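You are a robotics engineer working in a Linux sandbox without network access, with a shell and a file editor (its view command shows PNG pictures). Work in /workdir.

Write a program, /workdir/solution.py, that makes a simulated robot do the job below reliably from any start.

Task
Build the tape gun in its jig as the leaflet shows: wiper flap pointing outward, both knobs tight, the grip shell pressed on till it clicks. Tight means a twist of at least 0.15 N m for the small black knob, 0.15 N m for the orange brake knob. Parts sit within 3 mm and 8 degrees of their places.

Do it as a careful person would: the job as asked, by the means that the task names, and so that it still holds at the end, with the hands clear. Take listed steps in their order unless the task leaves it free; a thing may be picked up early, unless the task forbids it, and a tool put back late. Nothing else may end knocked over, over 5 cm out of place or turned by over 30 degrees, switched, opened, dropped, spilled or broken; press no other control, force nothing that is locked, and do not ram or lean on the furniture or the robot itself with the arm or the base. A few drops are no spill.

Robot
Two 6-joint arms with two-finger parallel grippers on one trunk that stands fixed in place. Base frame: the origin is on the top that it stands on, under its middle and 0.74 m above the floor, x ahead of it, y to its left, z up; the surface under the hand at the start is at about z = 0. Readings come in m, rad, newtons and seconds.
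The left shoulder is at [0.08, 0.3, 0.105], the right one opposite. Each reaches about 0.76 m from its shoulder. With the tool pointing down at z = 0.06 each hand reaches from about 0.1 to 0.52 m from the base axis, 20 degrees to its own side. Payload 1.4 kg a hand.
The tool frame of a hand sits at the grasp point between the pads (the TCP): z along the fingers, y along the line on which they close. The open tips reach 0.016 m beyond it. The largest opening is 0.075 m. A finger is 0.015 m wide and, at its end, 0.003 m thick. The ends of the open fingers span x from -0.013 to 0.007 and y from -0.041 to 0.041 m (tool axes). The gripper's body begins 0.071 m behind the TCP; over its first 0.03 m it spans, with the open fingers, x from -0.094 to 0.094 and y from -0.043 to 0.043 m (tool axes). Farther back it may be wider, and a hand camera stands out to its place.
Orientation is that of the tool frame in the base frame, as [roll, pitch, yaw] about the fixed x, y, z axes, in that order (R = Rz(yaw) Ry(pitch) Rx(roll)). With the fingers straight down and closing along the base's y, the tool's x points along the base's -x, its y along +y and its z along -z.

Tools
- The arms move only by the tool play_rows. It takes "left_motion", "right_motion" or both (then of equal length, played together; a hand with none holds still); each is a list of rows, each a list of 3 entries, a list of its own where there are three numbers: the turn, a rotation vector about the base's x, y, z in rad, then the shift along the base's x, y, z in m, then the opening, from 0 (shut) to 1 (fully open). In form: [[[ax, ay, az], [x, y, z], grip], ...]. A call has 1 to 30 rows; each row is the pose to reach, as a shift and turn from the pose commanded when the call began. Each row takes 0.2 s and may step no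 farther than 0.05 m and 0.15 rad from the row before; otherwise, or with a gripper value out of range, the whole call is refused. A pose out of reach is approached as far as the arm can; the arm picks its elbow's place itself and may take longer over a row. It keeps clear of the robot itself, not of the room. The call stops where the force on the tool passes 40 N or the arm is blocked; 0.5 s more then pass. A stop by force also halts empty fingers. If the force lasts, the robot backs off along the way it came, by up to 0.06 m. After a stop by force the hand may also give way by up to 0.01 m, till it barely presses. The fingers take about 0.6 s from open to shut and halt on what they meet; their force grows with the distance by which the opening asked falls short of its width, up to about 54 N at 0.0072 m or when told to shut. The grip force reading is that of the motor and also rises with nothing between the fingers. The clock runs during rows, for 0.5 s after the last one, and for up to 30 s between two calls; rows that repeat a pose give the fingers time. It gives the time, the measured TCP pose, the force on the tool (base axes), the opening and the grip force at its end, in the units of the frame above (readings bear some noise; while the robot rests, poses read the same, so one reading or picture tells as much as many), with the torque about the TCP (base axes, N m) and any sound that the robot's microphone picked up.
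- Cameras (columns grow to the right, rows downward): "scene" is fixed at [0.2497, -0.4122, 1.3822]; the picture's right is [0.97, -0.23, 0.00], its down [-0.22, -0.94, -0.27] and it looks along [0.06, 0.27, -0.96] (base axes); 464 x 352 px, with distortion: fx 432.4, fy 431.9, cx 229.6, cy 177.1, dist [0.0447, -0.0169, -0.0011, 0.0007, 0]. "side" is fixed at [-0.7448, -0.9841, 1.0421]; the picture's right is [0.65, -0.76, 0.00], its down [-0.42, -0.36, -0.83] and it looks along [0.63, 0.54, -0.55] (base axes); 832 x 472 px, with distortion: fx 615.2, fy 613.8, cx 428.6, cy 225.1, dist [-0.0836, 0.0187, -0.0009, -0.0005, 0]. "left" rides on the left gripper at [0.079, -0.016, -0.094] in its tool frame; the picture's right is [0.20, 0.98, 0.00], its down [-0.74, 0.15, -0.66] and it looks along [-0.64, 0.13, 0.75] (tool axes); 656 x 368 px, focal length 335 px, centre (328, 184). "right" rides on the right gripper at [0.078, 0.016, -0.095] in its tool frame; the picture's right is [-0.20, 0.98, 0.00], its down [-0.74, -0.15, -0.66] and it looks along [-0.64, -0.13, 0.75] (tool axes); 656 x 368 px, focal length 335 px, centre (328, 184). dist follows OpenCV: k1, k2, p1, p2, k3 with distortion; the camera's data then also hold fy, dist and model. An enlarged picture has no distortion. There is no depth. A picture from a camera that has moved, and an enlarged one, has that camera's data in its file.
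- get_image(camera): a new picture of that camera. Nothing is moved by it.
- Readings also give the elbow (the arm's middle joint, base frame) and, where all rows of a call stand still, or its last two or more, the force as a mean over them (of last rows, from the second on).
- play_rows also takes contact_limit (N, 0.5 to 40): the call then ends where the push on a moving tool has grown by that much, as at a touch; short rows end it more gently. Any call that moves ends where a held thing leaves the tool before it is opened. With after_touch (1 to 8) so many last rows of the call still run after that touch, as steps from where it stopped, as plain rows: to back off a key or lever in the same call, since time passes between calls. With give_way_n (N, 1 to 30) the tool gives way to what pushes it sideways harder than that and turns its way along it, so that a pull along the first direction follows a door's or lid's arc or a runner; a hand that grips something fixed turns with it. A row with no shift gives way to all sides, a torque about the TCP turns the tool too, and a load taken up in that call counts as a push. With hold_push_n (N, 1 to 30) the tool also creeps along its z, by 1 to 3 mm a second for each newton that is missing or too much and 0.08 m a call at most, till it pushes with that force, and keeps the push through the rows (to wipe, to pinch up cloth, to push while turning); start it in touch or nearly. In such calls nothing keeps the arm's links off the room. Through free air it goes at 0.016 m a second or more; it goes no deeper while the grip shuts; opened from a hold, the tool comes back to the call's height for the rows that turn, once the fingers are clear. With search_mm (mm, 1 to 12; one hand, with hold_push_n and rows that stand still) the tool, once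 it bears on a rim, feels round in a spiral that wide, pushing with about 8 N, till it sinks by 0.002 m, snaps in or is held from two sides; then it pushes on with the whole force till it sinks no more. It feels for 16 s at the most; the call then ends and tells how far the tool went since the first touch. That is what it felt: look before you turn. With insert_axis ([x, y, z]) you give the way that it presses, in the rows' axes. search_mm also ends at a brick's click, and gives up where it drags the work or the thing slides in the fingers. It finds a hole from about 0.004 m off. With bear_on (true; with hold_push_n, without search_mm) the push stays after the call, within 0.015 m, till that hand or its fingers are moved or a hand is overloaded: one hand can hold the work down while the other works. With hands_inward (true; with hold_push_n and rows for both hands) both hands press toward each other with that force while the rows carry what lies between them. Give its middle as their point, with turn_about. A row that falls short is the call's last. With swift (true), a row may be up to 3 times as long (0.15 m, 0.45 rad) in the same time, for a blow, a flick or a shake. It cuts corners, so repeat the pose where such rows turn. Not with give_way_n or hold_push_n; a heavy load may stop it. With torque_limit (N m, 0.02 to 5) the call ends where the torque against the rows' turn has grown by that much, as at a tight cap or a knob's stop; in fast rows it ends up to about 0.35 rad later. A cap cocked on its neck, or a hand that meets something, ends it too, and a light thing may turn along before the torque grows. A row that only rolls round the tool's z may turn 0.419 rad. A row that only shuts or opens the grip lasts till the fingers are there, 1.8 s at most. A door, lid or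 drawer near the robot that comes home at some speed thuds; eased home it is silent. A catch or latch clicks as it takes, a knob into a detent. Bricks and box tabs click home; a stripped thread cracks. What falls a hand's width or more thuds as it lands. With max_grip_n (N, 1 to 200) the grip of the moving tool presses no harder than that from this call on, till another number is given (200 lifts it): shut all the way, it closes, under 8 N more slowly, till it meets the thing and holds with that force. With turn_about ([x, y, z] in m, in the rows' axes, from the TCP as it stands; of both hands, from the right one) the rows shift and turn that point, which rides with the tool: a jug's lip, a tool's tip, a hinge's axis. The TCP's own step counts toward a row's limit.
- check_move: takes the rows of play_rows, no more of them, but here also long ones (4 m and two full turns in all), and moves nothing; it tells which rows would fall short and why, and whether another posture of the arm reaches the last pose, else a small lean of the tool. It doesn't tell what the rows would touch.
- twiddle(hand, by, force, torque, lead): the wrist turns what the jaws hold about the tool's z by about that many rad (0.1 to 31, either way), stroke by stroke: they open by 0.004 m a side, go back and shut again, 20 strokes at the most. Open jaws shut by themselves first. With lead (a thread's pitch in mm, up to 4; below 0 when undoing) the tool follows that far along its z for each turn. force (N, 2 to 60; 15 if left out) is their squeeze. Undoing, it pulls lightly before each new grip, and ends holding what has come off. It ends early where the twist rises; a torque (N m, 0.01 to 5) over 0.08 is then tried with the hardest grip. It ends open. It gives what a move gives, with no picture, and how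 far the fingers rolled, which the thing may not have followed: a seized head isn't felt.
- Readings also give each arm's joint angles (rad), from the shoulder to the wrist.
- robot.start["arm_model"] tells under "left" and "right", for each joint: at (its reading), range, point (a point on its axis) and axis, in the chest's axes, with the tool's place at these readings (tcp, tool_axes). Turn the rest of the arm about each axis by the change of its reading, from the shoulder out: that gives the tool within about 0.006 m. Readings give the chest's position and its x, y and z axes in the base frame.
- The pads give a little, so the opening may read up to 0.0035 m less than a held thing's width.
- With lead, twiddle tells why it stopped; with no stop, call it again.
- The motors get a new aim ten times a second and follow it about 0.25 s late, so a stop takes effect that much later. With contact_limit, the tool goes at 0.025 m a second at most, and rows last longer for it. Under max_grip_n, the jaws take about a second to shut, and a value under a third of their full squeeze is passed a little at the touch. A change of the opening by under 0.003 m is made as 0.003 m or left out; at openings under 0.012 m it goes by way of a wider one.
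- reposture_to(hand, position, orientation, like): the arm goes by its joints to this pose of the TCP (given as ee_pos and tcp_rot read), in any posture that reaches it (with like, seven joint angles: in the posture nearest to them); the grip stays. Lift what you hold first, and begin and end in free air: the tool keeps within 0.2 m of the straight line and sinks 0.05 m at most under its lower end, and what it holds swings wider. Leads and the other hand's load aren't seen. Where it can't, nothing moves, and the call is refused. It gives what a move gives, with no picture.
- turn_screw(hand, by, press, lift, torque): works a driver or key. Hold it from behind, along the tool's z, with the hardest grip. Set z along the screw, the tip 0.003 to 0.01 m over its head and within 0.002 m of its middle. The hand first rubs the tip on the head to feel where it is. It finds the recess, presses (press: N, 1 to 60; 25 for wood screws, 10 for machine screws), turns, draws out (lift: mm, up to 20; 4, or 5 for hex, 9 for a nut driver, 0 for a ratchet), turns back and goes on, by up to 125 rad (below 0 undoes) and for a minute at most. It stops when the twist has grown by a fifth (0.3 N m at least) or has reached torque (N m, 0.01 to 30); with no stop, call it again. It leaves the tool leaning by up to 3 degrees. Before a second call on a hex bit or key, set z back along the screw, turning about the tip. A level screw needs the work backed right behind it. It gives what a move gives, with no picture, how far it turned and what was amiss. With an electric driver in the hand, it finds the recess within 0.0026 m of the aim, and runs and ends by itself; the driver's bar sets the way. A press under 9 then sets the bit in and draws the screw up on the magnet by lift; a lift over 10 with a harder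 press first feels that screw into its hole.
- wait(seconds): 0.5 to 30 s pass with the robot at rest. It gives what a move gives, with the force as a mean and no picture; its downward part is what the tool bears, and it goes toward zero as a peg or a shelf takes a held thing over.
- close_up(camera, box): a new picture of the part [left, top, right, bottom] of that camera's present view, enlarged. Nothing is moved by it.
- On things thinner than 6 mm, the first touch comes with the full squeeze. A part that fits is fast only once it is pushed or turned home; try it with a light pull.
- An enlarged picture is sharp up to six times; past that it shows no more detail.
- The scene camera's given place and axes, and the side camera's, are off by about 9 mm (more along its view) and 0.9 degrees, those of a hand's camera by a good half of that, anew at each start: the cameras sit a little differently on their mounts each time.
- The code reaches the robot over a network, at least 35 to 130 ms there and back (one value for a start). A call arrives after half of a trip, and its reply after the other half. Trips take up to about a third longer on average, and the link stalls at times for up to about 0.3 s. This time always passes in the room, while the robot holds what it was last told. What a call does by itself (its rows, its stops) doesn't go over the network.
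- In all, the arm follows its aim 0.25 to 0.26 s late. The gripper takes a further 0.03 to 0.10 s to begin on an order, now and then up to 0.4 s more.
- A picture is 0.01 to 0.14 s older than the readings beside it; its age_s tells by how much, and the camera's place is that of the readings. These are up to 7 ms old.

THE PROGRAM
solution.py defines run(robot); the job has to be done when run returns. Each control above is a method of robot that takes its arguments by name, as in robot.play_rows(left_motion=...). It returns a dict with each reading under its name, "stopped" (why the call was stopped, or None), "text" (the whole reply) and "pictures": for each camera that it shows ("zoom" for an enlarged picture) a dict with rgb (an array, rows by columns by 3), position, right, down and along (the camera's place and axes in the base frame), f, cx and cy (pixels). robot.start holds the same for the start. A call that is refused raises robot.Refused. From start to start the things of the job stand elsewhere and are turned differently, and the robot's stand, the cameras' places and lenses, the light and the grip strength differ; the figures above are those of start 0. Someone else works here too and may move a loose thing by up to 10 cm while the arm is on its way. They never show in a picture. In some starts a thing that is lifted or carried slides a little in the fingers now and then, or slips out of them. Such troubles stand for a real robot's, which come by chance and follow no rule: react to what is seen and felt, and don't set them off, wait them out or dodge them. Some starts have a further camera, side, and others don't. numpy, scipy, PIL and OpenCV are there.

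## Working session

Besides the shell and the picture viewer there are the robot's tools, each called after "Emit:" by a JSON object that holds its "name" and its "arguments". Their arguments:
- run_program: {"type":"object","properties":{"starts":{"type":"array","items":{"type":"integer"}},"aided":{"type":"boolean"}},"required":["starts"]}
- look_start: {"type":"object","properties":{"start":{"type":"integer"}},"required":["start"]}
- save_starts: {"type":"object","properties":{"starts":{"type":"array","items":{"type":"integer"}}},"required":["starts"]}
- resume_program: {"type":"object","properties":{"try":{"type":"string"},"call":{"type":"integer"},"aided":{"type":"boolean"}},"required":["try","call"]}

Start 0 reads:
time_s: 0.0
left_ee_pos: [0.3939, 0.2961, 0.1147]
left_tcp_rot: [-3.134, -0.033, -3.141]
left_force: [-0.2, -0.3, -0.7]
left_moment: [-0.02, 0.04, -0.05]
left_opening: 0.0749
left_grasp_force: 0.0
left_joint angles: [0.007, 0.447, 0.0, 1.323, 1.405, 1.564, 0.007]
left_elbow: [0.1939, 0.2992, 0.3431]
right_ee_pos: [0.3987, -0.296, 0.1179]
right_tcp_rot: [3.133, -0.03, -3.14]
right_force: [-0.3, -0.5, 0.0]
right_moment: [-0.03, -0.02, -0.02]
right_opening: 0.0749
right_grasp_force: 0.0
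right_joint angles: [0.007, 0.463, 0.0, 1.286, 1.421, 1.562, 0.005]
right_elbow: [0.1981, -0.2991, 0.3411]
chest position: [0.0, 0.0, 0.1048]
chest axes: [[1.0, 0.0, 0.0], [0.0, 1.0, 0.0], [0.0, 0.0, 1.0]]
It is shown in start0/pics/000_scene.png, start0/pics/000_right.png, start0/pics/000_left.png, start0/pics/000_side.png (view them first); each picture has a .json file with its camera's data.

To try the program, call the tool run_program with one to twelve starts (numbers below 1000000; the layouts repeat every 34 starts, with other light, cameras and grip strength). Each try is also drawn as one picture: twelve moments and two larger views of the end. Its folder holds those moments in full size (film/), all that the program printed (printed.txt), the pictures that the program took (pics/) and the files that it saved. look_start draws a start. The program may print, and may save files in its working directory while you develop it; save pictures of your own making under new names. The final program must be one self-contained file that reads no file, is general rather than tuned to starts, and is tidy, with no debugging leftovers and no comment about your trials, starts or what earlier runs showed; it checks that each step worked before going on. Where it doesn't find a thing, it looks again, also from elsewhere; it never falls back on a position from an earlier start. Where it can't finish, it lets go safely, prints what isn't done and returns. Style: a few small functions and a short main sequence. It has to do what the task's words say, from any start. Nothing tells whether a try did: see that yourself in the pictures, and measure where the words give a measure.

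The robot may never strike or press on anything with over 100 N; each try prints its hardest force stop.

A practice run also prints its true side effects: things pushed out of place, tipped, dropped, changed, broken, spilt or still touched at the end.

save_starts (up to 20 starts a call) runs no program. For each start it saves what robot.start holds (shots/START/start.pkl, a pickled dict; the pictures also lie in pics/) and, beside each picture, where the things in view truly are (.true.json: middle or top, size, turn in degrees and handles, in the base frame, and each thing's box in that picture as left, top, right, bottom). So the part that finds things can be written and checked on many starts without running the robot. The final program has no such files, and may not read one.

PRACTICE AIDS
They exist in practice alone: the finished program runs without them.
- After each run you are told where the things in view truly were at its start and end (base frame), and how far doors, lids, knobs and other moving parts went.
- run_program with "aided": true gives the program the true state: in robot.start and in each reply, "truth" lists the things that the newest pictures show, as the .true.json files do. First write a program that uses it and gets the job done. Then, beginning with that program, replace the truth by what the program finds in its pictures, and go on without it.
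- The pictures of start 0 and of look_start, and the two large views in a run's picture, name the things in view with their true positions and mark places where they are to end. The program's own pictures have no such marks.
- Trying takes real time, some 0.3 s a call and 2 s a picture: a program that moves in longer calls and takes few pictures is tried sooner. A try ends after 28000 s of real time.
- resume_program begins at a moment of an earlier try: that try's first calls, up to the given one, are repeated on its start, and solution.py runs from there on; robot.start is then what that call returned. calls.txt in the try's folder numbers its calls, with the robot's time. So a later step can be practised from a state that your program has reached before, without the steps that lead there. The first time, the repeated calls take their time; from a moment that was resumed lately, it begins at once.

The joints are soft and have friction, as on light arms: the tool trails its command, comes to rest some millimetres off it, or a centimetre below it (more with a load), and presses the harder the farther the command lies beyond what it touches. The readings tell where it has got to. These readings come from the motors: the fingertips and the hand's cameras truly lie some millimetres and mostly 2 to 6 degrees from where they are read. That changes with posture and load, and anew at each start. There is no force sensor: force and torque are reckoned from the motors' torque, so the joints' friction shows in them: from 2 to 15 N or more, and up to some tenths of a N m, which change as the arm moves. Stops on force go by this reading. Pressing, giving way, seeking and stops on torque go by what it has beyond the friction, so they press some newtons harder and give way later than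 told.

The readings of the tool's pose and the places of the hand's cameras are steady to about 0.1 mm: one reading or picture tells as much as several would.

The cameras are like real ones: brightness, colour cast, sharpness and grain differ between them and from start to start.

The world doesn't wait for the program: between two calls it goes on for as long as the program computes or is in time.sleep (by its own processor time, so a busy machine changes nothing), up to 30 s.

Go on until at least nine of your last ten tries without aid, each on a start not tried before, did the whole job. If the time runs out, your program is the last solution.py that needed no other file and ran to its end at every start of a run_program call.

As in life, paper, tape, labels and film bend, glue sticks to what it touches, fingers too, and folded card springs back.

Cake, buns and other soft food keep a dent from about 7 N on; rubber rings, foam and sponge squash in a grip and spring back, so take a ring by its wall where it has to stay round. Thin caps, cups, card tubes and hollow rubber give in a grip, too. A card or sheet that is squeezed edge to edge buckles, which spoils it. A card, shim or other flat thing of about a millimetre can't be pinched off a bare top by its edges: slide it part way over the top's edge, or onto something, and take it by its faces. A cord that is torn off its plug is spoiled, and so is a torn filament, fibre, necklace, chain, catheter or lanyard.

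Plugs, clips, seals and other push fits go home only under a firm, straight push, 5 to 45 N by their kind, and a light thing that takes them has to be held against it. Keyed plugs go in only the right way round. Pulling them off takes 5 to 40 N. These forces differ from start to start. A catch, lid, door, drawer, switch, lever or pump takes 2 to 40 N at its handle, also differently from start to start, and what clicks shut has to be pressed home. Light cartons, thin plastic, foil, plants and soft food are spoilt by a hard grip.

```bash
cd /workdir; ls -laR . | head -50; cat start0/pics/*.json; nproc; free -g; python3 -V; pip list 2>/dev/null
```

```text
.:
total 16
drwxr-xr-x  4 agent agent 4096 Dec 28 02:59 .
drwxr-xr-x 22 root  root  4096 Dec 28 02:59 ..
drwxr-xr-x  2 agent agent 4096 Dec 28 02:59 pics
drwxr-xr-x  3 agent agent 4096 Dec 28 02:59 start0

./pics:
total 8
drwxr-xr-x 2 agent agent 4096 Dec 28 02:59 .
drwxr-xr-x 4 agent agent 4096 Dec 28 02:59 ..

./start0:
total 12
drwxr-xr-x 3 agent agent 4096 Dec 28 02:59 .
drwxr-xr-x 4 agent agent 4096 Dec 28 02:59 ..
drwxr-xr-x 2 agent agent 4096 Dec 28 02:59 pics

./start0/pics:
total 1396
drwxr-xr-x 2 agent agent   4096 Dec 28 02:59 .
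drwxr-xr-x 3 agent agent   4096 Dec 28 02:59 ..
-rw-r--r-- 1 agent agent    196 Jan  1  1970 000_left.json
-rw-r--r-- 1 agent agent 327006 Jan  1  1970 000_left.png
-rw-r--r-- 1 agent agent    198 Jan  1  1970 000_right.json
-rw-r--r-- 1 agent agent 271437 Jan  1  1970 000_right.png
-rw-r--r-- 1 agent agent    276 Jan  1  1970 000_scene.json
-rw-r--r-- 1 agent agent 266965 Jan  1  1970 000_scene.png
-rw-r--r-- 1 agent agent    280 Jan  1  1970 000_side.json
-rw-r--r-- 1 agent agent 529697 Jan  1  1970 000_side.png
{"position": [0.3179, 0.2808, 0.2111], "right": [-0.2039, 0.979, -0.0001], "down": [0.7603, 0.1584, 0.63], "along": [0.6167, 0.1283, -0.7766], "f": 334.8, "cx": 328.0, "cy": 184.0, "age_s": 0.113}{"position": [0.3232, -0.2799, 0.2161], "right": [0.2001, 0.9798, 0.0017], "down": [0.7578, -0.156, 0.6336], "along": [0.621, -0.1255, -0.7737], "f": 334.8, "cx": 328.0, "cy": 184.0, "age_s": 0.109}{"position": [0.2497, -0.4122, 1.3822], "right": [0.9737, -0.228, 0.0], "down": [-0.2193, -0.9362, -0.2746], "along": [0.0626, 0.2673, -0.9616], "f": 432.4, "cx": 229.6, "cy": 177.1, "fy": 431.9, "dist": [0.0447, -0.0169, -0.0011, 0.0007, 0], "model": "radial", "age_s": 0.11}{"position": [-0.7448, -0.9841, 1.0421], "right": [0.6509, -0.7592, 0.0], "down": [-0.4181, -0.3585, -0.8346], "along": [0.6336, 0.5433, -0.5508], "f": 615.2, "cx": 428.6, "cy": 225.1, "fy": 613.8, "dist": [-0.0836, 0.0187, -0.0009, -0.0005, 0], "model": "radial", "age_s": 0.114}2
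               total        used        free      shared  buff/cache   available
Mem:               3           0           3           0           0           3
Swap:              0           0           0
Python 3.13.15
```

View /workdir/start0/pics/000_scene.png

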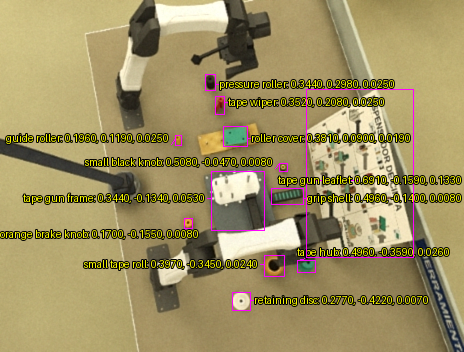

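View /workdir/start0/pics/000_right.png

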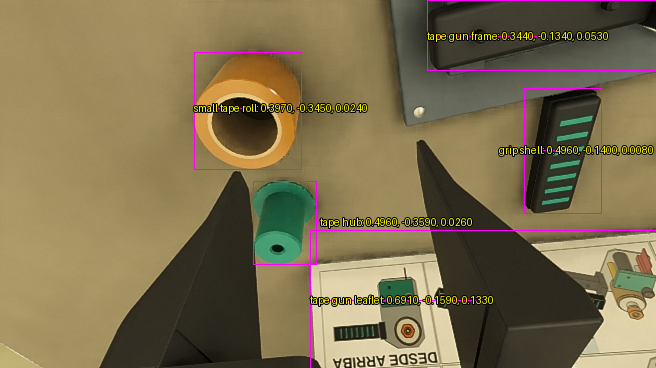

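View /workdir/start0/pics/000_left.png

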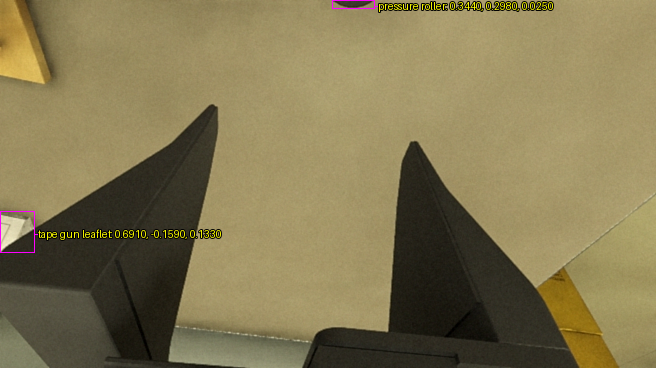

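View /workdir/start0/pics/000_side.png

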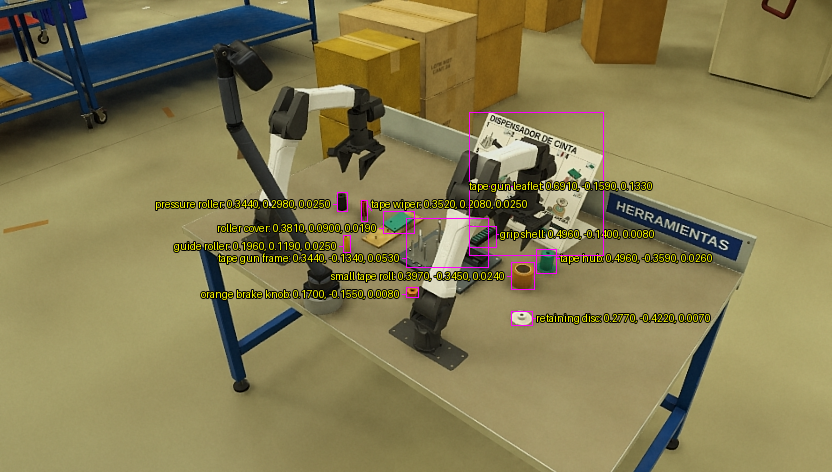

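Emit:
{"name": "save_starts", "arguments": {"starts": [0,1,2,3,4,5,6,7,8,9,10,11,12,13,14,15,16,17,18,19]}}

```text
shots/0: start.pkl, pics/000_scene.true.json, pics/000_right.true.json, pics/000_left.true.json, pics/000_side.true.json
shots/1: start.pkl, pics/000_scene.true.json, pics/000_right.true.json, pics/000_left.true.json, pics/000_side.true.json
shots/2: start.pkl, pics/000_scene.true.json, pics/000_right.true.json, pics/000_left.true.json, pics/000_side.true.json
shots/3: start.pkl, pics/000_scene.true.json, pics/000_right.true.json, pics/000_left.true.json, pics/000_side.true.json
shots/4: start.pkl, pics/000_scene.true.json, pics/000_right.true.json, pics/000_left.true.json, pics/000_side.true.json
shots/5: start.pkl, pics/000_scene.true.json, pics/000_right.true.json, pics/000_left.true.json, pics/000_side.true.json
shots/6: start.pkl, pics/000_scene.true.json, pics/000_right.true.json, pics/000_left.true.json, pics/000_side.true.json
shots/7: start.pkl, pics/000_scene.true.json, pics/000_right.true.json, pics/000_left.true.json, pics/000_side.true.json
shots/8: start.pkl, pics/000_scene.true.json, pics/000_right.true.json, pics/000_left.true.json, pics/000_side.true.json
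shots/9: start.pkl, pics/000_scene.true.json, pics/000_right.true.json, pics/000_left.true.json, pics/000_side.true.json
shots/10: start.pkl, pics/000_scene.true.json, pics/000_right.true.json, pics/000_left.true.json, pics/000_side.true.json
shots/11: start.pkl, pics/000_scene.true.json, pics/000_right.true.json, pics/000_left.true.json, pics/000_side.true.json
shots/12: start.pkl, pics/000_scene.true.json, pics/000_right.true.json, pics/000_left.true.json, pics/000_side.true.json
shots/13: start.pkl, pics/000_scene.true.json, pics/000_right.true.json, pics/000_left.true.json, pics/000_side.true.json
shots/14: start.pkl, pics/000_scene.true.json, pics/000_right.true.json, pics/000_left.true.json, pics/000_side.true.json
shots/15: start.pkl, pics/000_scene.true.json, pics/000_right.true.json, pics/000_left.true.json, pics/000_side.true.json
shots/16: start.pkl, pics/000_scene.true.json, pics/000_right.true.json, pics/000_left.true.json, pics/000_side.true.json
shots/17: start.pkl, pics/000_scene.true.json, pics/000_right.true.json, pics/000_left.true.json, pics/000_side.true.json
shots/18: start.pkl, pics/000_scene.true.json, pics/000_right.true.json, pics/000_left.true.json, pics/000_side.true.json
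shots/19: start.pkl, pics/000_scene.true.json, pics/000_right.true.json, pics/000_left.true.json, pics/000_side.true.json
```

```bash
cd /workdir; ls -R shots | head -40; python3 -c "
import numpy, scipy, cv2, PIL; print(numpy.__version__, scipy.__version__, cv2.__version__, PIL.__version__)"; python3 -c "import matplotlib; print(matplotlib.__version__)"; python3 -c "import torch"; python3 -c "import sklearn"; python3 -c "import numba"; which gcc g++ cc clang
```

```text
shots:
0
1
10
11
12
13
14
15
16
17
18
19
2
3
4
5
6
7
8
9

shots/0:
pics
start.pkl

shots/0/pics:
000_left.json
000_left.png
000_left.true.json
000_right.json
000_right.png
000_right.true.json
000_scene.json
000_scene.png
000_scene.true.json
000_side.json
000_side.png
000_side.true.json

2.3.5 1.16.1 4.12.0 12.3.0Traceback (most recent call last):
  File "<string>", line 1, in <module>
    import matplotlib; print(matplotlib.__version__)
    ^^^^^^^^^^^^^^^^^
ModuleNotFoundError: No module named 'matplotlib'
Traceback (most recent call last):
  File "<string>", line 1, in <module>
    import torch
ModuleNotFoundError: No module named 'torch'
Traceback (most recent call last):
  File "<string>", line 1, in <module>
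    import sklearn
ModuleNotFoundError: No module named 'sklearn'
Traceback (most recent call last):
  File "<string>", line 1, in <module>
    import numba
ModuleNotFoundError: No module named 'numba'
which: no gcc in (/usr/local/sbin:/usr/local/bin:/usr/sbin:/usr/bin:/sbin:/bin)
which: no g++ in (/usr/local/sbin:/usr/local/bin:/usr/sbin:/usr/bin:/sbin:/bin)
which: no cc in (/usr/local/sbin:/usr/local/bin:/usr/sbin:/usr/bin:/sbin:/bin)
which: no clang in (/usr/local/sbin:/usr/local/bin:/usr/sbin:/usr/bin:/sbin:/bin)
```

Emit:
{"name": "save_starts", "arguments": {"starts": [20,21,22,23,24,25,26,27,28,29,30,31,32,33,34,35,36,37,38,39]}}

```text
shots/20: start.pkl, pics/000_scene.true.json, pics/000_right.true.json, pics/000_left.true.json, pics/000_side.true.json
shots/21: start.pkl, pics/000_scene.true.json, pics/000_right.true.json, pics/000_left.true.json, pics/000_side.true.json
shots/22: start.pkl, pics/000_scene.true.json, pics/000_right.true.json, pics/000_left.true.json, pics/000_side.true.json
shots/23: start.pkl, pics/000_scene.true.json, pics/000_right.true.json, pics/000_left.true.json, pics/000_side.true.json
shots/24: start.pkl, pics/000_scene.true.json, pics/000_right.true.json, pics/000_left.true.json, pics/000_side.true.json
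shots/25: start.pkl, pics/000_scene.true.json, pics/000_right.true.json, pics/000_left.true.json, pics/000_side.true.json
shots/26: start.pkl, pics/000_scene.true.json, pics/000_right.true.json, pics/000_left.true.json, pics/000_side.true.json
shots/27: start.pkl, pics/000_scene.true.json, pics/000_right.true.json, pics/000_left.true.json, pics/000_side.true.json
shots/28: start.pkl, pics/000_scene.true.json, pics/000_right.true.json, pics/000_left.true.json, pics/000_side.true.json
shots/29: start.pkl, pics/000_scene.true.json, pics/000_right.true.json, pics/000_left.true.json, pics/000_side.true.json
shots/30: start.pkl, pics/000_scene.true.json, pics/000_right.true.json, pics/000_left.true.json, pics/000_side.true.json
shots/31: start.pkl, pics/000_scene.true.json, pics/000_right.true.json, pics/000_left.true.json, pics/000_side.true.json
shots/32: start.pkl, pics/000_scene.true.json, pics/000_right.true.json, pics/000_left.true.json, pics/000_side.true.json
shots/33: start.pkl, pics/000_scene.true.json, pics/000_right.true.json, pics/000_left.true.json, pics/000_side.true.json
shots/34: start.pkl, pics/000_scene.true.json, pics/000_right.true.json, pics/000_left.true.json, pics/000_side.true.json
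shots/35: start.pkl, pics/000_scene.true.json, pics/000_right.true.json, pics/000_left.true.json, pics/000_side.true.json
shots/36: start.pkl, pics/000_scene.true.json, pics/000_right.true.json, pics/000_left.true.json, pics/000_side.true.json
shots/37: start.pkl, pics/000_scene.true.json, pics/000_right.true.json, pics/000_left.true.json, pics/000_side.true.json
shots/38: start.pkl, pics/000_scene.true.json, pics/000_right.true.json, pics/000_left.true.json, pics/000_side.true.json
shots/39: start.pkl, pics/000_scene.true.json, pics/000_right.true.json, pics/000_left.true.json, pics/000_side.true.json
```

```bash
cd /workdir; cat shots/0/pics/000_scene.true.json; echo; python3 -c "
import pickle
d=pickle.load(open('shots/0/start.pkl','rb'))
for k,v in d.items():
    if k=='pictures':
        for c,p in v.items(): print(c,{a:(b.shape if a=='rgb' else b) for a,b in p.items()})
    else: print(k,repr(v))
"
```

```text
{"time_s": 0.0, "things": [{"name": "pressure roller", "centre": [0.344, 0.298, 0.025], "size": [0.03, 0.03, 0.05], "yaw": -97.0, "tilt": 0, "foot_top_z": [0.0, 0.05], "box": [205, 74, 215, 90]}, {"name": "guide roller", "centre": [0.196, 0.119, 0.025], "size": [0.015, 0.015, 0.05], "yaw": 70.0, "tilt": 0, "foot_top_z": [0.0, 0.05], "box": [175, 135, 181, 145]}, {"name": "tape wiper", "centre": [0.352, 0.208, 0.025], "size": [0.044, 0.016, 0.05], "yaw": 45.0, "tilt": 0, "foot_top_z": [0.0, 0.05], "box": [215, 96, 224, 114]}, {"name": "roller cover", "centre": [0.381, 0.09, 0.019], "size": [0.056, 0.076, 0.008], "yaw": -98.0, "tilt": 10, "foot_top_z": [0.008, 0.031], "box": [223, 126, 247, 146]}, {"name": "tape hub", "centre": [0.496, -0.359, 0.026], "size": [0.054, 0.054, 0.052], "yaw": -19.0, "tilt": 0, "foot_top_z": [0.0, 0.052], "box": [297, 260, 315, 272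]}, {"name": "small tape roll", "centre": [0.397, -0.345, 0.024], "size": [0.058, 0.058, 0.048], "yaw": -170.0, "tilt": 0, "foot_top_z": [0.0, 0.048], "box": [264, 255, 284, 276]}, {"name": "retaining disc", "centre": [0.277, -0.422, 0.007], "size": [0.052, 0.052, 0.013], "yaw": 65.0, "tilt": 0, "foot_top_z": [0.0, 0.013], "box": [232, 292, 250, 310]}, {"name": "small black knob", "centre": [0.508, -0.047, 0.008], "size": [0.023, 0.023, 0.016], "yaw": -37.0, "tilt": 0, "foot_top_z": [0.0, 0.016], "box": [279, 163, 287, 171]}, {"name": "orange brake knob", "centre": [0.17, -0.155, 0.008], "size": [0.029, 0.029, 0.016], "yaw": -20.0, "tilt": 0, "foot_top_z": [0.0, 0.016], "box": [184, 218, 192, 228]}, {"name": "grip shell", "centre": [0.496, -0.14, 0.008], "size": [0.03, 0.1, 0.016], "yaw": 88.0, "tilt": 0, "foot_top_z": [0.0, 0.016], "box": [271, 188, 303, 204]}, {"name": "tape gun frame", "centre": [0.344, -0.134, 0.053], "size": [0.148, 0.2, 0.082], "yaw": 0.0, "tilt": 0, "foot_top_z": [0.012, 0.094], "box": [211, 171, 264, 230]}, {"name": "tape gun leaflet", "centre": [0.691, -0.159, 0.133], "size": [0.42, 0.193, 0.265], "yaw": -96.0, "tilt": 0, "foot_top_z": [0.0, 0.265], "box": [306, 89, 413, 257]}]}
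stopped None
text 'time_s: 0.0\nleft_ee_pos: [0.3939, 0.2961, 0.1147]\nleft_tcp_rot: [-3.134, -0.033, -3.141]\nleft_force: [-0.2, -0.3, -0.7]\nleft_moment: [-0.02, 0.04, -0.05]\nleft_opening: 0.0749\nleft_grasp_force: 0.0\nleft_joint angles: [0.007, 0.447, 0.0, 1.323, 1.405, 1.564, 0.007]\nleft_elbow: [0.1939, 0.2992, 0.3431]\nright_ee_pos: [0.3987, -0.296, 0.1179]\nright_tcp_rot: [3.133, -0.03, -3.14]\nright_force: [-0.3, -0.5, 0.0]\nright_moment: [-0.03, -0.02, -0.02]\nright_opening: 0.0749\nright_grasp_force: 0.0\nright_joint angles: [0.007, 0.463, 0.0, 1.286, 1.421, 1.562, 0.005]\nright_elbow: [0.1981, -0.2991, 0.3411]\nchest position: [0.0, 0.0, 0.1048]\nchest axes: [[1.0, 0.0, 0.0], [0.0, 1.0, 0.0], [0.0, 0.0, 1.0]]'
time_s 0.0
left_ee_pos [0.3939, 0.2961, 0.1147]
left_tcp_rot [-3.134, -0.033, -3.141]
left_force [-0.2, -0.3, -0.7]
left_moment [-0.02, 0.04, -0.05]
left_opening 0.0749
left_grasp_force 0.0
left_joint angles [0.007, 0.447, 0.0, 1.323, 1.405, 1.564, 0.007]
left_elbow [0.1939, 0.2992, 0.3431]
right_ee_pos [0.3987, -0.296, 0.1179]
right_tcp_rot [3.133, -0.03, -3.14]
right_force [-0.3, -0.5, 0.0]
right_moment [-0.03, -0.02, -0.02]
right_opening 0.0749
right_grasp_force 0.0
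right_joint angles [0.007, 0.463, 0.0, 1.286, 1.421, 1.562, 0.005]
right_elbow [0.1981, -0.2991, 0.3411]
chest position [0.0, 0.0, 0.1048]
chest axes [[1.0, 0.0, 0.0], [0.0, 1.0, 0.0], [0.0, 0.0, 1.0]]
scene {'position': array([ 0.2497, -0.4122,  1.3822]), 'right': array([ 0.9737, -0.228 ,  0.    ]), 'down': array([-0.2193, -0.9362, -0.2746]), 'along': array([ 0.0626,  0.2673, -0.9616]), 'f': 432.4, 'cx': 229.6, 'cy': 177.1, 'fy': 431.9, 'dist': array([ 0.0447, -0.0169, -0.0011,  0.0007,  0.    ]), 'model': 'radial', 'age_s': 0.11, 'rgb': (352, 464, 3)}
right {'position': array([ 0.3232, -0.2799,  0.2161]), 'right': array([0.2001, 0.9798, 0.0017]), 'down': array([ 0.7578, -0.156 ,  0.6336]), 'along': array([ 0.621 , -0.1255, -0.7737]), 'f': 334.8, 'cx': 328.0, 'cy': 184.0, 'age_s': 0.109, 'rgb': (368, 656, 3)}
left {'position': array([0.3179, 0.2808, 0.2111]), 'right': array([-2.039e-01,  9.790e-01, -1.000e-04]), 'down': array([0.7603, 0.1584, 0.63  ]), 'along': array([ 0.6167,  0.1283, -0.7766]), 'f': 334.8, 'cx': 328.0, 'cy': 184.0, 'age_s': 0.113, 'rgb': (368, 656, 3)}
side {'position': array([-0.7448, -0.9841,  1.0421]), 'right': array([ 0.6509, -0.7592,  0.    ]), 'down': array([-0.4181, -0.3585, -0.8346]), 'along': array([ 0.6336,  0.5433, -0.5508]), 'f': 615.2, 'cx': 428.6, 'cy': 225.1, 'fy': 613.8, 'dist': array([-0.0836,  0.0187, -0.0009, -0.0005,  0.    ]), 'model': 'radial', 'age_s': 0.114, 'rgb': (472, 832, 3)}
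arm_model {'left': {'at': [0.00733, 0.44646, 0.0, 1.32366, 1.40499, 1.56364, 0.00681], 'range': [[-2.58309, 3.01942], [-1.53589, 2.05949], [0.0, 0.0], [0.03491, 3.05433], [-1.53589, 1.53589], [0.03491, 3.10669], [-2.05949, 2.05949]], 'point': [[0.06, 0.3, -0.0409], [0.08, 0.2998, 0.0], [0.08, 0.2998, 0.0], [0.194, 0.299, 0.2382], [0.446, 0.2971, 0.2485], [0.483, 0.2969, 0.1732], [0.4423, 0.2969, 0.1392]], 'axis': [[0.0, 0.0, -1.0], [0.0074, 1.0, 0.0], [0.0, 0.0, 0.0], [0.0074, 1.0, 0.0], [0.0074, 1.0, 0.0], [0.9994, -0.0074, -0.0336], [0.0336, 0.0069, 0.9994]], 'slides': [False, False, False, False, False, False, False], 'tcp': [0.394, 0.2961, 0.0098], 'tool_axes': [[-0.9994, 0.0005, 0.0336], [0.0003, 1.0, -0.0069], [-0.0336, -0.0069, -0.9994]]}, 'right': {'at': [0.00716, 0.46269, 0.0, 1.28631, 1.4214, 1.56242, 0.00559], 'range': [[-2.58309, 3.01942], [-1.53589, 2.05949], [0.0, 0.0], [0.03491, 3.05433], [-1.53589, 1.53589], [0.03491, 3.10669], [-2.05949, 2.05949]], 'point': [[0.06, -0.3, -0.0409], [0.08, -0.2998, 0.0], [0.08, -0.2998, 0.0], [0.1978, -0.299, 0.2363], [0.4496, -0.2972, 0.2519], [0.4869, -0.297, 0.1768], [0.4464, -0.297, 0.1427]], 'axis': [[0.0, 0.0, 1.0], [-0.0071, 1.0, 0.0], [0.0, 0.0, 0.0], [-0.0071, 1.0, 0.0], [-0.0071, 1.0, 0.0], [-0.9996, -0.0071, 0.0288], [-0.0289, 0.0081, -0.9996]], 'slides': [False, False, False, False, False, False, False], 'tcp': [0.3987, -0.296, 0.013], 'tool_axes': [[-0.9996, -0.0015, 0.0289], [-0.0012, 1.0, 0.0081], [-0.0289, 0.0081, -0.9996]]}}
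```

```bash
cd /workdir; mkdir -p dev view; cat > dev/table.py <<'E'
import json,glob
names=None
for s in range(40):
    T={}
    for f in sorted(glob.glob(f'shots/{s}/pics/*.true.json')):
        for t in json.load(open(f))['things']: T[t['name']]=t
    ns=["tape gun frame","pressure roller","guide roller","tape wiper","roller cover","tape hub","small tape roll","retaining disc","small black knob","orange brake knob","grip shell","tape gun leaflet"]
    print(s, ' | '.join(f"{n.split()[-1][:4]} {T[n]['centre'][0]*1000:.0f},{T[n]['centre'][1]*1000:.0f},{T[n]['yaw']:.0f}" if n in T else '-' for n in ns), [k for k in T if k not in ns])
    if s<3:
        print([(n,T[n]['size'],T[n]['centre'][2],T[n]['tilt']) for n in ns if n in T])
E
python3 dev/table.py
python3 - <<'E'
from PIL import Image
for k in range(3):
    W=Image.new('RGB',(464*4,352*3))
    for i in range(12):
        im=Image.open(f'/workdir/shots/{k*12+i}/pics/000_scene.png')
        W.paste(im,((i%4)*464,(i//4)*352))
    W.save(f'/workdir/view/scenes{k}.png')
E
```

```text
0 fram 344,-134,0 | roll 344,298,-97 | roll 196,119,70 | wipe 352,208,45 | cove 381,90,-98 | hub 496,-359,-19 | roll 397,-345,-170 | disc 277,-422,65 | knob 508,-47,-37 | knob 170,-155,-20 | shel 496,-140,88 | leaf 691,-159,-96 []
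[('tape gun frame', [0.148, 0.2, 0.082], 0.053, 0), ('pressure roller', [0.03, 0.03, 0.05], 0.025, 0), ('guide roller', [0.015, 0.015, 0.05], 0.025, 0), ('tape wiper', [0.044, 0.016, 0.05], 0.025, 0), ('roller cover', [0.056, 0.076, 0.008], 0.019, 10), ('tape hub', [0.054, 0.054, 0.052], 0.026, 0), ('small tape roll', [0.058, 0.058, 0.048], 0.024, 0), ('retaining disc', [0.052, 0.052, 0.013], 0.007, 0), ('small black knob', [0.023, 0.023, 0.016], 0.008, 0), ('orange brake knob', [0.029, 0.029, 0.016], 0.008, 0), ('grip shell', [0.03, 0.1, 0.016], 0.008, 0), ('tape gun leaflet', [0.42, 0.193, 0.265], 0.133, 0)]
1 fram 344,16,0 | roll 165,76,37 | roll 440,339,33 | wipe 204,0,94 | cove 413,240,-90 | hub 221,-97,104 | roll 509,-273,87 | disc 481,-102,69 | knob 462,47,114 | knob 468,110,55 | shel 406,-218,114 | leaf 653,126,-96 []
[('tape gun frame', [0.148, 0.2, 0.082], 0.053, 0), ('pressure roller', [0.03, 0.03, 0.05], 0.025, 0), ('guide roller', [0.015, 0.015, 0.05], 0.025, 0), ('tape wiper', [0.044, 0.016, 0.05], 0.025, 0), ('roller cover', [0.056, 0.076, 0.008], 0.02, 0), ('tape hub', [0.054, 0.054, 0.052], 0.026, 0), ('small tape roll', [0.058, 0.058, 0.048], 0.024, 0), ('retaining disc', [0.052, 0.052, 0.013], 0.007, 0), ('small black knob', [0.023, 0.023, 0.016], 0.008, 0), ('orange brake knob', [0.029, 0.029, 0.016], 0.008, 0), ('grip shell', [0.03, 0.1, 0.016], 0.008, 0), ('tape gun leaflet', [0.42, 0.193, 0.265], 0.133, 0)]
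2 fram 344,-284,0 | roll 455,100,-100 | roll 523,-301,2 | wipe 490,-196,39 | cove 413,-60,-90 | hub 539,-558,-120 | roll 145,-512,98 | disc 261,-475,122 | knob 321,35,-146 | knob 218,-372,89 | shel 508,-387,-11 | - []
[('tape gun frame', [0.148, 0.2, 0.082], 0.053, 0), ('pressure roller', [0.03, 0.03, 0.05], 0.025, 0), ('guide roller', [0.015, 0.015, 0.05], 0.025, 0), ('tape wiper', [0.044, 0.016, 0.05], 0.025, 0), ('roller cover', [0.056, 0.076, 0.008], 0.02, 0), ('tape hub', [0.054, 0.054, 0.052], 0.026, 0), ('small tape roll', [0.058, 0.058, 0.048], 0.024, 0), ('retaining disc', [0.052, 0.052, 0.013], 0.007, 0), ('small black knob', [0.023, 0.023, 0.016], 0.008, 0), ('orange brake knob', [0.029, 0.029, 0.016], 0.008, 0), ('grip shell', [0.03, 0.1, 0.016], 0.008, 0)]
3 fram 344,-234,0 | roll 359,151,-91 | roll 494,45,-72 | wipe 401,101,156 | cove 381,-12,-94 | hub 515,-210,49 | roll 462,-490,-26 | disc 271,-481,-140 | knob 473,-125,-120 | knob 349,-385,39 | shel 140,-403,175 | - []
4 fram 344,-184,0 | roll 226,25,124 | roll 158,60,-178 | wipe 183,-104,19 | cove 418,37,-91 | hub 485,-56,127 | roll 162,-357,130 | disc 424,-328,179 | knob 308,122,31 | knob 390,-439,141 | shel 558,-441,156 | leaf 648,-106,-94 []
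5 fram 344,16,0 | roll 388,169,-61 | roll 480,79,99 | wipe 374,394,176 | cove 377,240,-92 | hub 284,-155,-65 | roll 531,-149,96 | disc 183,-187,23 | knob 552,98,53 | knob 223,-15,-35 | shel 425,-147,131 | leaf 705,73,-90 []
6 fram 344,-184,0 | roll 114,1,153 | roll 537,-36,-74 | wipe 264,-30,162 | cove 413,40,-90 | hub 508,-125,-43 | roll 310,-495,153 | disc 218,-430,-17 | knob 486,-51,63 | knob 333,-17,-109 | shel 475,-449,-132 | leaf 674,-243,-88 []
7 fram 344,-84,0 | roll 400,305,45 | roll 301,67,-160 | wipe 186,155,-34 | cove 412,140,-94 | hub 165,-440,39 | roll 490,-292,-96 | disc 201,-208,12 | knob 337,356,-98 | knob 466,-107,-35 | shel 348,-282,-102 | leaf 701,18,-90 []
8 fram 344,-234,0 | roll 112,-110,-178 | roll 381,193,-94 | wipe 387,-90,160 | cove 408,-16,-89 | hub 397,-538,-94 | roll 448,-433,144 | disc 310,-597,113 | knob 232,-70,-36 | knob 231,-274,153 | shel 513,-233,-119 | leaf 696,-107,-92 []
9 fram 344,216,0 | roll 245,547,-88 | roll 288,590,94 | wipe 183,140,-14 | cove 380,440,-85 | hub 339,-36,-163 | roll 245,-122,-48 | disc 453,-82,32 | knob 166,196,164 | knob 223,-4,-165 | shel 528,60,45 | leaf 604,344,-86 []
10 fram 294,-34,0 | roll 463,324,-163 | roll 126,15,43 | wipe 453,156,-135 | cove 329,194,-91 | hub 432,45,23 | roll 429,-188,-99 | disc 210,-217,167 | knob 128,61,51 | knob 467,-258,-146 | shel 467,-371,141 | leaf 629,-45,-93 []
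11 fram 344,16,0 | roll 330,352,41 | roll 214,40,-179 | wipe 267,368,-166 | cove 416,242,-94 | hub 527,-40,-156 | roll 315,-325,124 | disc 215,-157,-80 | knob 528,55,-25 | knob 115,-114,139 | shel 413,-163,-120 | leaf 685,154,-88 []
12 - | roll 676,471,75 | roll 737,449,113 | wipe 454,521,-52 | cove 603,302,-135 | hub 155,-53,155 | roll 196,87,139 | disc 243,-157,-43 | knob 237,298,34 | knob 305,62,103 | shel 231,218,-46 | leaf 609,37,-128 []
13 fram 344,16,0 | roll 306,180,-5 | roll 438,306,-125 | wipe 250,253,-178 | cove 413,240,-90 | hub 396,166,-94 | roll 210,-44,158 | disc 310,-231,76 | knob 471,45,-172 | knob 511,-22,39 | shel 436,-174,139 | leaf 704,40,-91 []
14 fram 294,66,0 | roll 115,125,96 | roll 371,223,-54 | wipe 250,486,-54 | cove 335,292,-87 | hub 334,-279,-110 | roll 139,-57,-34 | disc 444,-188,-22 | knob 419,410,-36 | knob 431,-62,-112 | shel 446,133,13 | leaf 641,82,-95 []
15 fram 344,116,0 | roll 220,225,35 | roll 418,536,-80 | wipe 144,227,71 | cove 412,344,-88 | hub 225,-77,-6 | roll 389,-74,55 | disc 188,-183,-8 | knob 236,383,132 | knob 373,-161,-164 | shel 486,-7,159 | leaf 672,234,-84 []
16 fram 344,-134,0 | roll 274,175,23 | roll 258,226,-173 | wipe 317,16,23 | cove 379,93,-83 | hub 170,-77,145 | roll 265,-394,-66 | disc 208,-215,-126 | knob 341,202,2 | knob 176,15,-124 | shel 375,-454,152 | leaf 651,-73,-101 []
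17 fram 344,-184,0 | roll 522,-7,-6 | roll 498,42,2 | wipe 303,109,-9 | cove 413,40,-90 | hub 304,-468,132 | roll 483,-384,-134 | disc 343,-355,177 | knob 259,186,18 | knob 279,-550,141 | shel 493,-99,108 | leaf 671,-100,-89 []
18 fram 344,216,0 | roll 150,421,-91 | roll 496,534,-80 | wipe 372,528,-130 | cove 413,440,-90 | hub 410,21,-4 | roll 426,-178,81 | disc 129,-38,-31 | knob 200,295,53 | knob 323,11,160 | shel 180,74,-89 | - []
19 fram 344,116,0 | roll 215,133,-17 | roll 279,420,59 | wipe 266,-65,49 | cove 408,333,-92 | hub 373,-38,136 | roll 505,162,33 | disc 525,-8,-87 | knob 479,261,62 | knob 450,-199,88 | shel 363,-194,-123 | leaf 689,99,-86 []
20 fram 344,116,0 | roll 334,264,-28 | roll 552,467,-71 | wipe 277,366,-84 | cove 413,340,-90 | hub 340,-266,-128 | roll 459,-202,-94 | disc 206,-79,81 | knob 183,377,-21 | knob 168,5,-52 | shel 483,-30,147 | leaf 666,88,-92 []
21 fram 344,-84,0 | roll 215,316,-69 | roll 492,314,45 | wipe 169,21,71 | cove 379,139,-101 | hub 517,-147,107 | roll 493,-263,-164 | disc 350,-285,-108 | knob 263,227,53 | knob 128,-70,52 | shel 504,-374,154 | leaf 687,-94,-84 []
22 fram 344,-84,0 | roll 465,17,-95 | roll 533,201,-154 | wipe 303,237,-77 | cove 421,135,-94 | hub 450,-260,-164 | roll 90,-120,120 | disc 545,-343,19 | knob 393,209,151 | knob 548,-128,-72 | shel 410,-391,34 | leaf 702,-55,-91 []
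23 fram 344,16,0 | roll 231,252,-79 | roll 126,100,-143 | wipe 445,343,78 | cove 382,240,-81 | hub 122,-20,60 | roll 539,-145,-177 | disc 279,-337,-49 | knob 518,282,125 | knob 291,-205,74 | shel 548,-288,-175 | leaf 701,131,-90 []
24 fram 344,-84,0 | roll 405,238,-126 | roll 545,289,-171 | wipe 212,150,149 | cove 394,136,-95 | hub 419,-325,81 | roll 485,-196,93 | disc 239,-274,168 | knob 266,245,80 | knob 329,-276,-11 | shel 314,-440,106 | leaf 649,43,-90 []
25 fram 294,-134,0 | roll 183,77,19 | roll 253,13,-28 | wipe 198,16,-11 | cove 332,95,-91 | hub 471,-66,92 | roll 440,-252,12 | disc 127,-100,-139 | knob 453,-1,-121 | knob 223,-344,24 | shel 491,-394,-161 | leaf 628,15,-88 []
26 fram 344,16,0 | roll 471,122,-128 | roll 282,309,92 | wipe 232,154,-164 | cove 421,238,-89 | hub 497,-126,146 | roll 272,-160,19 | disc 430,-273,-161 | knob 281,361,-121 | knob 207,94,99 | shel 189,-254,176 | leaf 659,62,-87 []
27 fram 344,116,0 | roll 379,427,137 | roll 393,253,51 | wipe 166,94,136 | cove 415,333,-91 | hub 215,-87,156 | roll 344,-257,100 | disc 427,-31,-79 | knob 455,413,86 | knob 339,-176,-30 | shel 569,-144,50 | leaf 623,240,-78 []
28 fram 344,-84,0 | roll 310,221,-116 | roll 411,369,124 | wipe 483,29,127 | cove 413,140,-90 | hub 351,-244,66 | roll 410,-407,24 | disc 177,-29,127 | knob 204,40,24 | knob 128,-214,7 | shel 513,-180,51 | leaf 711,-67,-88 []
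29 fram 344,16,0 | roll 506,240,-111 | roll 482,167,-125 | wipe 218,136,-173 | cove 413,240,-90 | hub 147,64,64 | roll 482,-99,121 | disc 365,-145,-174 | knob 401,469,-151 | knob 627,-192,-28 | shel 325,-247,88 | leaf 687,123,-85 []
30 fram 344,216,0 | roll 355,612,-64 | roll 287,504,25 | wipe 178,451,123 | cove 407,434,-88 | hub 132,-60,-22 | roll 428,-36,-5 | disc 366,-130,-81 | knob 476,284,159 | knob 458,34,-64 | shel 145,132,-93 | leaf 676,296,-83 []
31 fram 344,-234,0 | roll 214,-80,-2 | roll 305,-384,113 | wipe 212,101,59 | cove 413,-10,-90 | hub 482,-329,-179 | roll 227,-489,-159 | disc 375,-585,-116 | knob 512,95,119 | knob 325,-484,-166 | shel 498,-110,139 | leaf 662,-144,-90 []
32 fram 244,-84,0 | roll 405,133,-53 | roll 408,-65,-19 | wipe 107,116,7 | cove 312,134,-93 | hub 34,-154,-161 | roll 395,-252,45 | disc 281,-243,-106 | knob 392,-113,-49 | knob 332,60,-163 | shel 351,-435,-20 | leaf 581,-140,-83 []
33 fram 344,-284,0 | roll 167,46,-163 | roll 511,-99,111 | wipe 390,36,153 | cove 386,-54,-87 | hub 349,-432,76 | roll 597,-465,140 | disc 343,-522,-63 | knob 458,-205,119 | knob 459,-422,110 | shel 498,-288,-9 | - []
34 fram 344,-134,0 | roll 344,298,-97 | roll 196,119,70 | wipe 352,208,45 | cove 381,90,-98 | hub 496,-359,-19 | roll 397,-345,-170 | disc 277,-422,65 | knob 508,-47,-37 | knob 170,-155,-20 | shel 496,-140,88 | leaf 691,-159,-96 []
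35 fram 344,16,0 | roll 165,76,37 | roll 440,339,33 | wipe 204,0,94 | cove 413,240,-90 | hub 221,-97,104 | roll 509,-273,87 | disc 481,-102,69 | knob 462,47,114 | knob 468,110,55 | shel 406,-218,114 | leaf 653,126,-96 []
36 fram 344,-284,0 | roll 455,100,-100 | roll 523,-301,2 | wipe 490,-196,39 | cove 413,-60,-90 | hub 539,-558,-120 | roll 145,-512,98 | disc 261,-475,122 | knob 321,35,-146 | knob 218,-372,89 | shel 508,-387,-11 | - []
37 fram 344,-234,0 | roll 359,151,-91 | roll 494,45,-72 | wipe 401,101,156 | cove 381,-12,-94 | hub 515,-210,49 | roll 462,-490,-26 | disc 271,-481,-140 | knob 473,-125,-120 | knob 349,-385,39 | shel 140,-403,175 | - []
38 fram 344,-184,0 | roll 226,25,124 | roll 158,60,-178 | wipe 183,-104,19 | cove 418,37,-91 | hub 485,-56,127 | roll 162,-357,130 | disc 424,-328,179 | knob 308,122,31 | knob 390,-439,141 | shel 558,-441,156 | leaf 648,-106,-94 []
39 fram 344,16,0 | roll 388,169,-61 | roll 480,79,99 | wipe 374,394,176 | cove 377,240,-92 | hub 284,-155,-65 | roll 531,-149,96 | disc 183,-187,23 | knob 552,98,53 | knob 223,-15,-35 | shel 425,-147,131 | leaf 705,73,-90 []
```

View /workdir/view/scenes0.png

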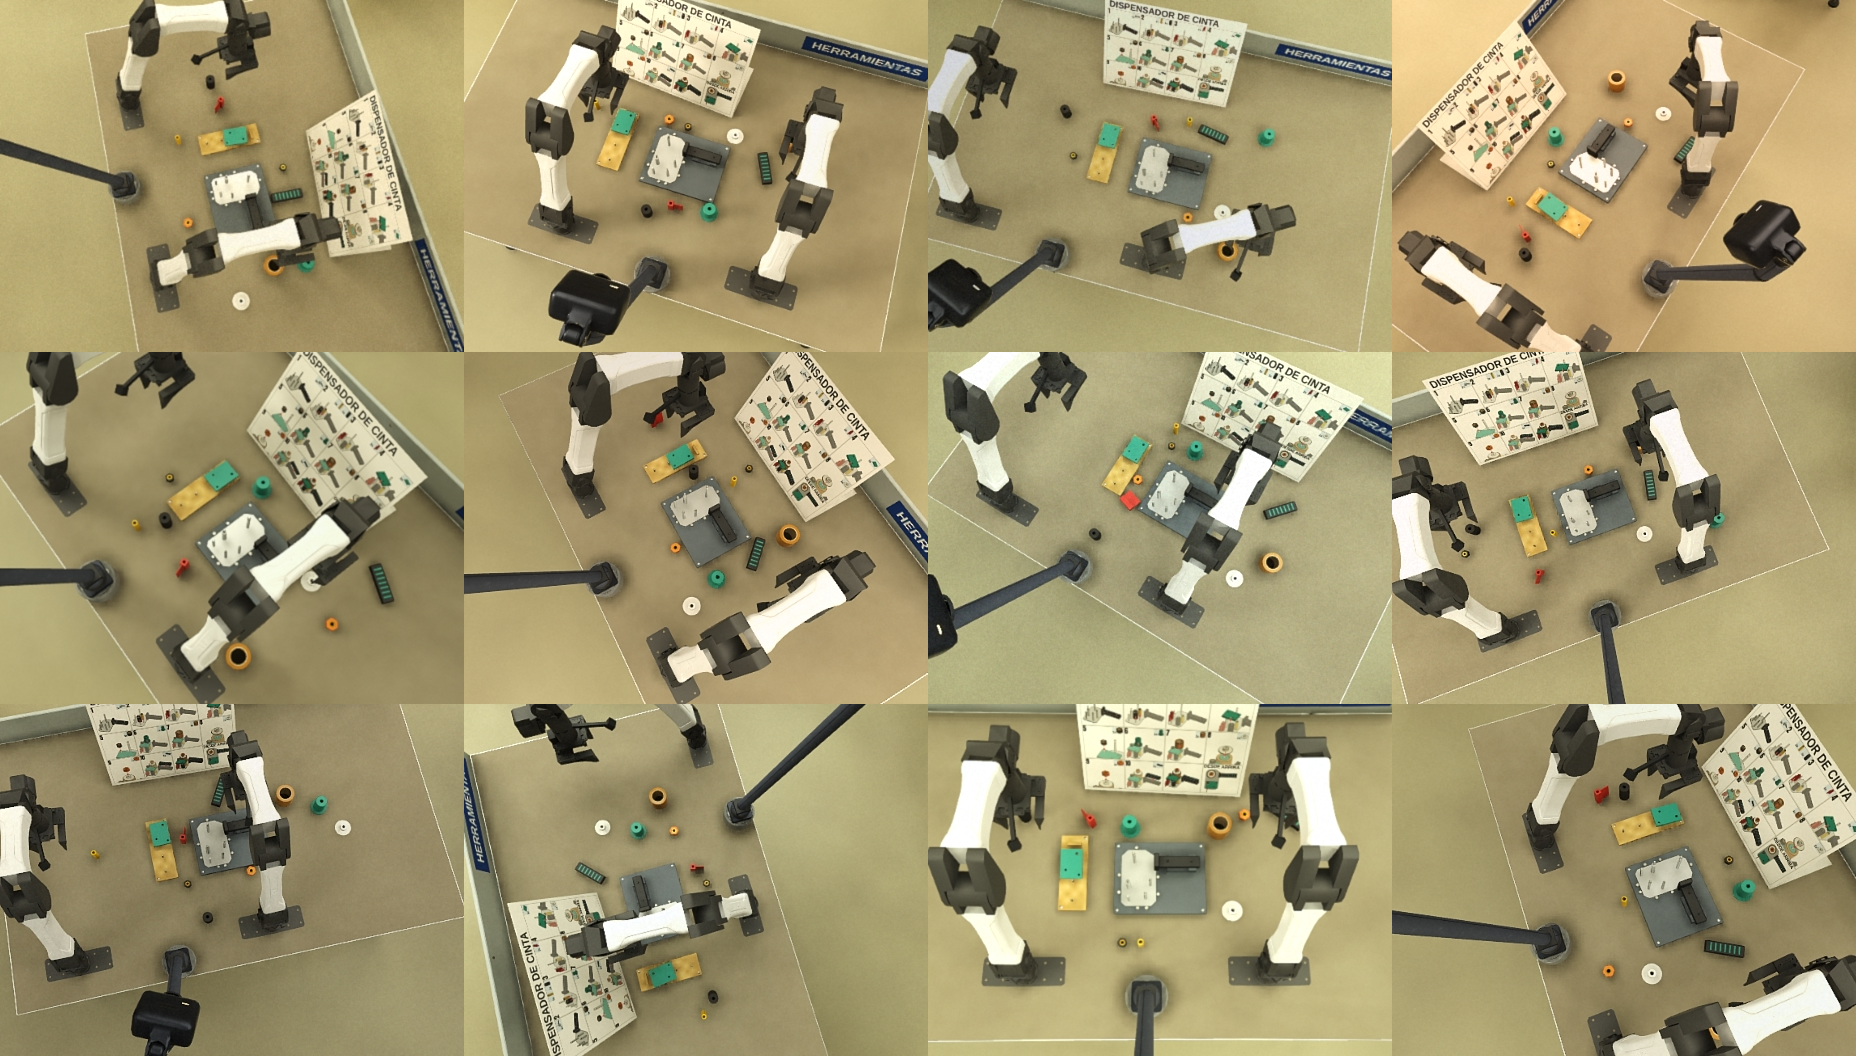

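```bash
cd /workdir; cat > solution.py <<'E'
import numpy as np
from PIL import Image
def run(robot):
    def cu(cam, box, name):
        r=robot.close_up(camera=cam, box=box)
        p=r['pictures']['zoom']
        print(name, {k:(v.shape if k=='rgb' else v) for k,v in p.items()}, r['text'])
        Image.fromarray(p['rgb']).save(name+'.png')
    cu('scene',[140,0,335,100],'leaf')
    cu('scene',[145,0,240,50],'leaf1')
    cu('scene',[235,0,330,50],'leaf2')
    cu('scene',[145,40,240,95],'leaf3')
    cu('scene',[235,40,330,95],'leaf4')
    cu('scene',[180,130,290,220],'jig')
    cu('scene',[110,100,220,220],'rest')
E
```

```text
(no output)
```

Emit:
{"name": "run_program", "arguments": {"starts": [10]}}

```text
start 10: the program ran to its end; ended at 1 s after 7 calls; force stops 0; side effects: none; picture: runs/003_start10/film.png
truly, at the start (base frame, m): pressure roller middle [0.463, 0.324, 0.025], turned -163.0 degrees; guide roller middle [0.126, 0.015, 0.025], turned 43.0 degrees; tape wiper middle [0.453, 0.156, 0.025], turned -135.0 degrees; roller cover middle [0.329, 0.194, 0.019], turned -91.0 degrees; tape hub middle [0.432, 0.045, 0.026], turned 23.0 degrees; small tape roll middle [0.429, -0.188, 0.024], turned -99.0 degrees; retaining disc middle [0.21, -0.217, 0.007], turned 167.0 degrees; small black knob middle [0.128, 0.061, 0.008], turned 51.0 degrees; orange brake knob middle [0.467, -0.258, 0.008], turned -146.0 degrees; grip shell middle [0.467, -0.371, 0.008], turned 141.0 degrees; tape gun frame middle [0.294, -0.034, 0.053], turned 0.0 degrees; tape gun leaflet middle [0.629, -0.045, 0.133], turned -93.0 degrees
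truly, at the end (base frame, m): pressure roller middle [0.463, 0.324, 0.025], turned -163.0 degrees; guide roller middle [0.126, 0.015, 0.025], turned 43.0 degrees; tape wiper middle [0.453, 0.156, 0.025], turned -135.0 degrees; roller cover middle [0.329, 0.194, 0.019], turned -91.0 degrees; tape hub middle [0.432, 0.045, 0.026], turned 23.0 degrees; small tape roll middle [0.429, -0.188, 0.024], turned -99.0 degrees; retaining disc middle [0.21, -0.217, 0.007], turned 167.0 degrees; small black knob middle [0.128, 0.061, 0.008], turned 51.0 degrees; orange brake knob middle [0.467, -0.258, 0.008], turned -146.0 degrees; grip shell middle [0.467, -0.371, 0.008], turned 141.0 degrees; tape gun frame middle [0.294, -0.034, 0.053], turned 0.0 degrees; tape gun leaflet middle [0.629, -0.045, 0.133], turned -93.0 degrees
leaf {'position': array([ 0.0128, -0.0127,  1.0937]), 'right': array([ 0.0011, -1.    ,  0.    ]), 'down': array([-0.9705, -0.0011, -0.2413]), 'along': array([ 2.413e-01,  3.000e-04, -9.705e-01]), 'f': 1044.7, 'cx': 213.3, 'cy': 424.0, 'age_s': 0.094, 'rgb': (354, 464, 3)} 2.39 times; it has an f, cx and cy of its own
leaf1 {'position': array([ 0.0128, -0.0127,  1.0937]), 'right': array([ 0.0011, -1.    ,  0.    ]), 'down': array([-0.9705, -0.0011, -0.2413]), 'along': array([ 2.413e-01,  3.000e-04, -9.705e-01]), 'f': 2147.4, 'cx': 413.2, 'cy': 871.7, 'age_s': 0.063, 'rgb': (354, 464, 3)} 4.91 times; it has an f, cx and cy of its own
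leaf2 {'position': array([ 0.0128, -0.0127,  1.0937]), 'right': array([ 0.0011, -1.    ,  0.    ]), 'down': array([-0.9705, -0.0011, -0.2413]), 'along': array([ 2.413e-01,  3.000e-04, -9.705e-01]), 'f': 2149.2, 'cx': -26.3, 'cy': 872.4, 'age_s': 0.109, 'rgb': (354, 464, 3)} 4.92 times; it has an f, cx and cy of its own
leaf3 {'position': array([ 0.0128, -0.0127,  1.0937]), 'right': array([ 0.0011, -1.    ,  0.    ]), 'down': array([-0.9705, -0.0011, -0.2413]), 'along': array([ 2.413e-01,  3.000e-04, -9.705e-01]), 'f': 2141.9, 'cx': 412.9, 'cy': 712.1, 'age_s': 0.079, 'rgb': (354, 464, 3)} 4.90 times; it has an f, cx and cy of its own
leaf4 {'position': array([ 0.0128, -0.0127,  1.0937]), 'right': array([ 0.0011, -1.    ,  0.    ]), 'down': array([-0.9705, -0.0011, -0.2413]), 'along': array([ 2.413e-01,  3.000e-04, -9.705e-01]), 'f': 2143.7, 'cx': -26.2, 'cy': 712.1, 'age_s': 0.048, 'rgb': (354, 464, 3)} 4.90 times; it has an f, cx and cy of its own
jig {'position': array([ 0.0128, -0.0127,  1.0937]), 'right': array([ 0.0011, -1.    ,  0.    ]), 'down': array([-0.9705, -0.0011, -0.2413]), 'along': array([ 2.413e-01,  3.000e-04, -9.705e-01]), 'f': 1721.2, 'cx': 210.8, 'cy': 185.4, 'age_s': 0.094, 'rgb': (354, 464, 3)} 3.94 times; it has an f, cx and cy of its own
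rest {'position': array([ 0.0128, -0.0127,  1.0937]), 'right': array([ 0.0011, -1.    ,  0.    ]), 'down': array([-0.9705, -0.0011, -0.2413]), 'along': array([ 2.413e-01,  3.000e-04, -9.705e-01]), 'f': 1291.8, 'cx': 422.3, 'cy': 227.6, 'age_s': 0.073, 'rgb': (354, 464, 3)} 2.95 times; it has an f, cx and cy of its own
```

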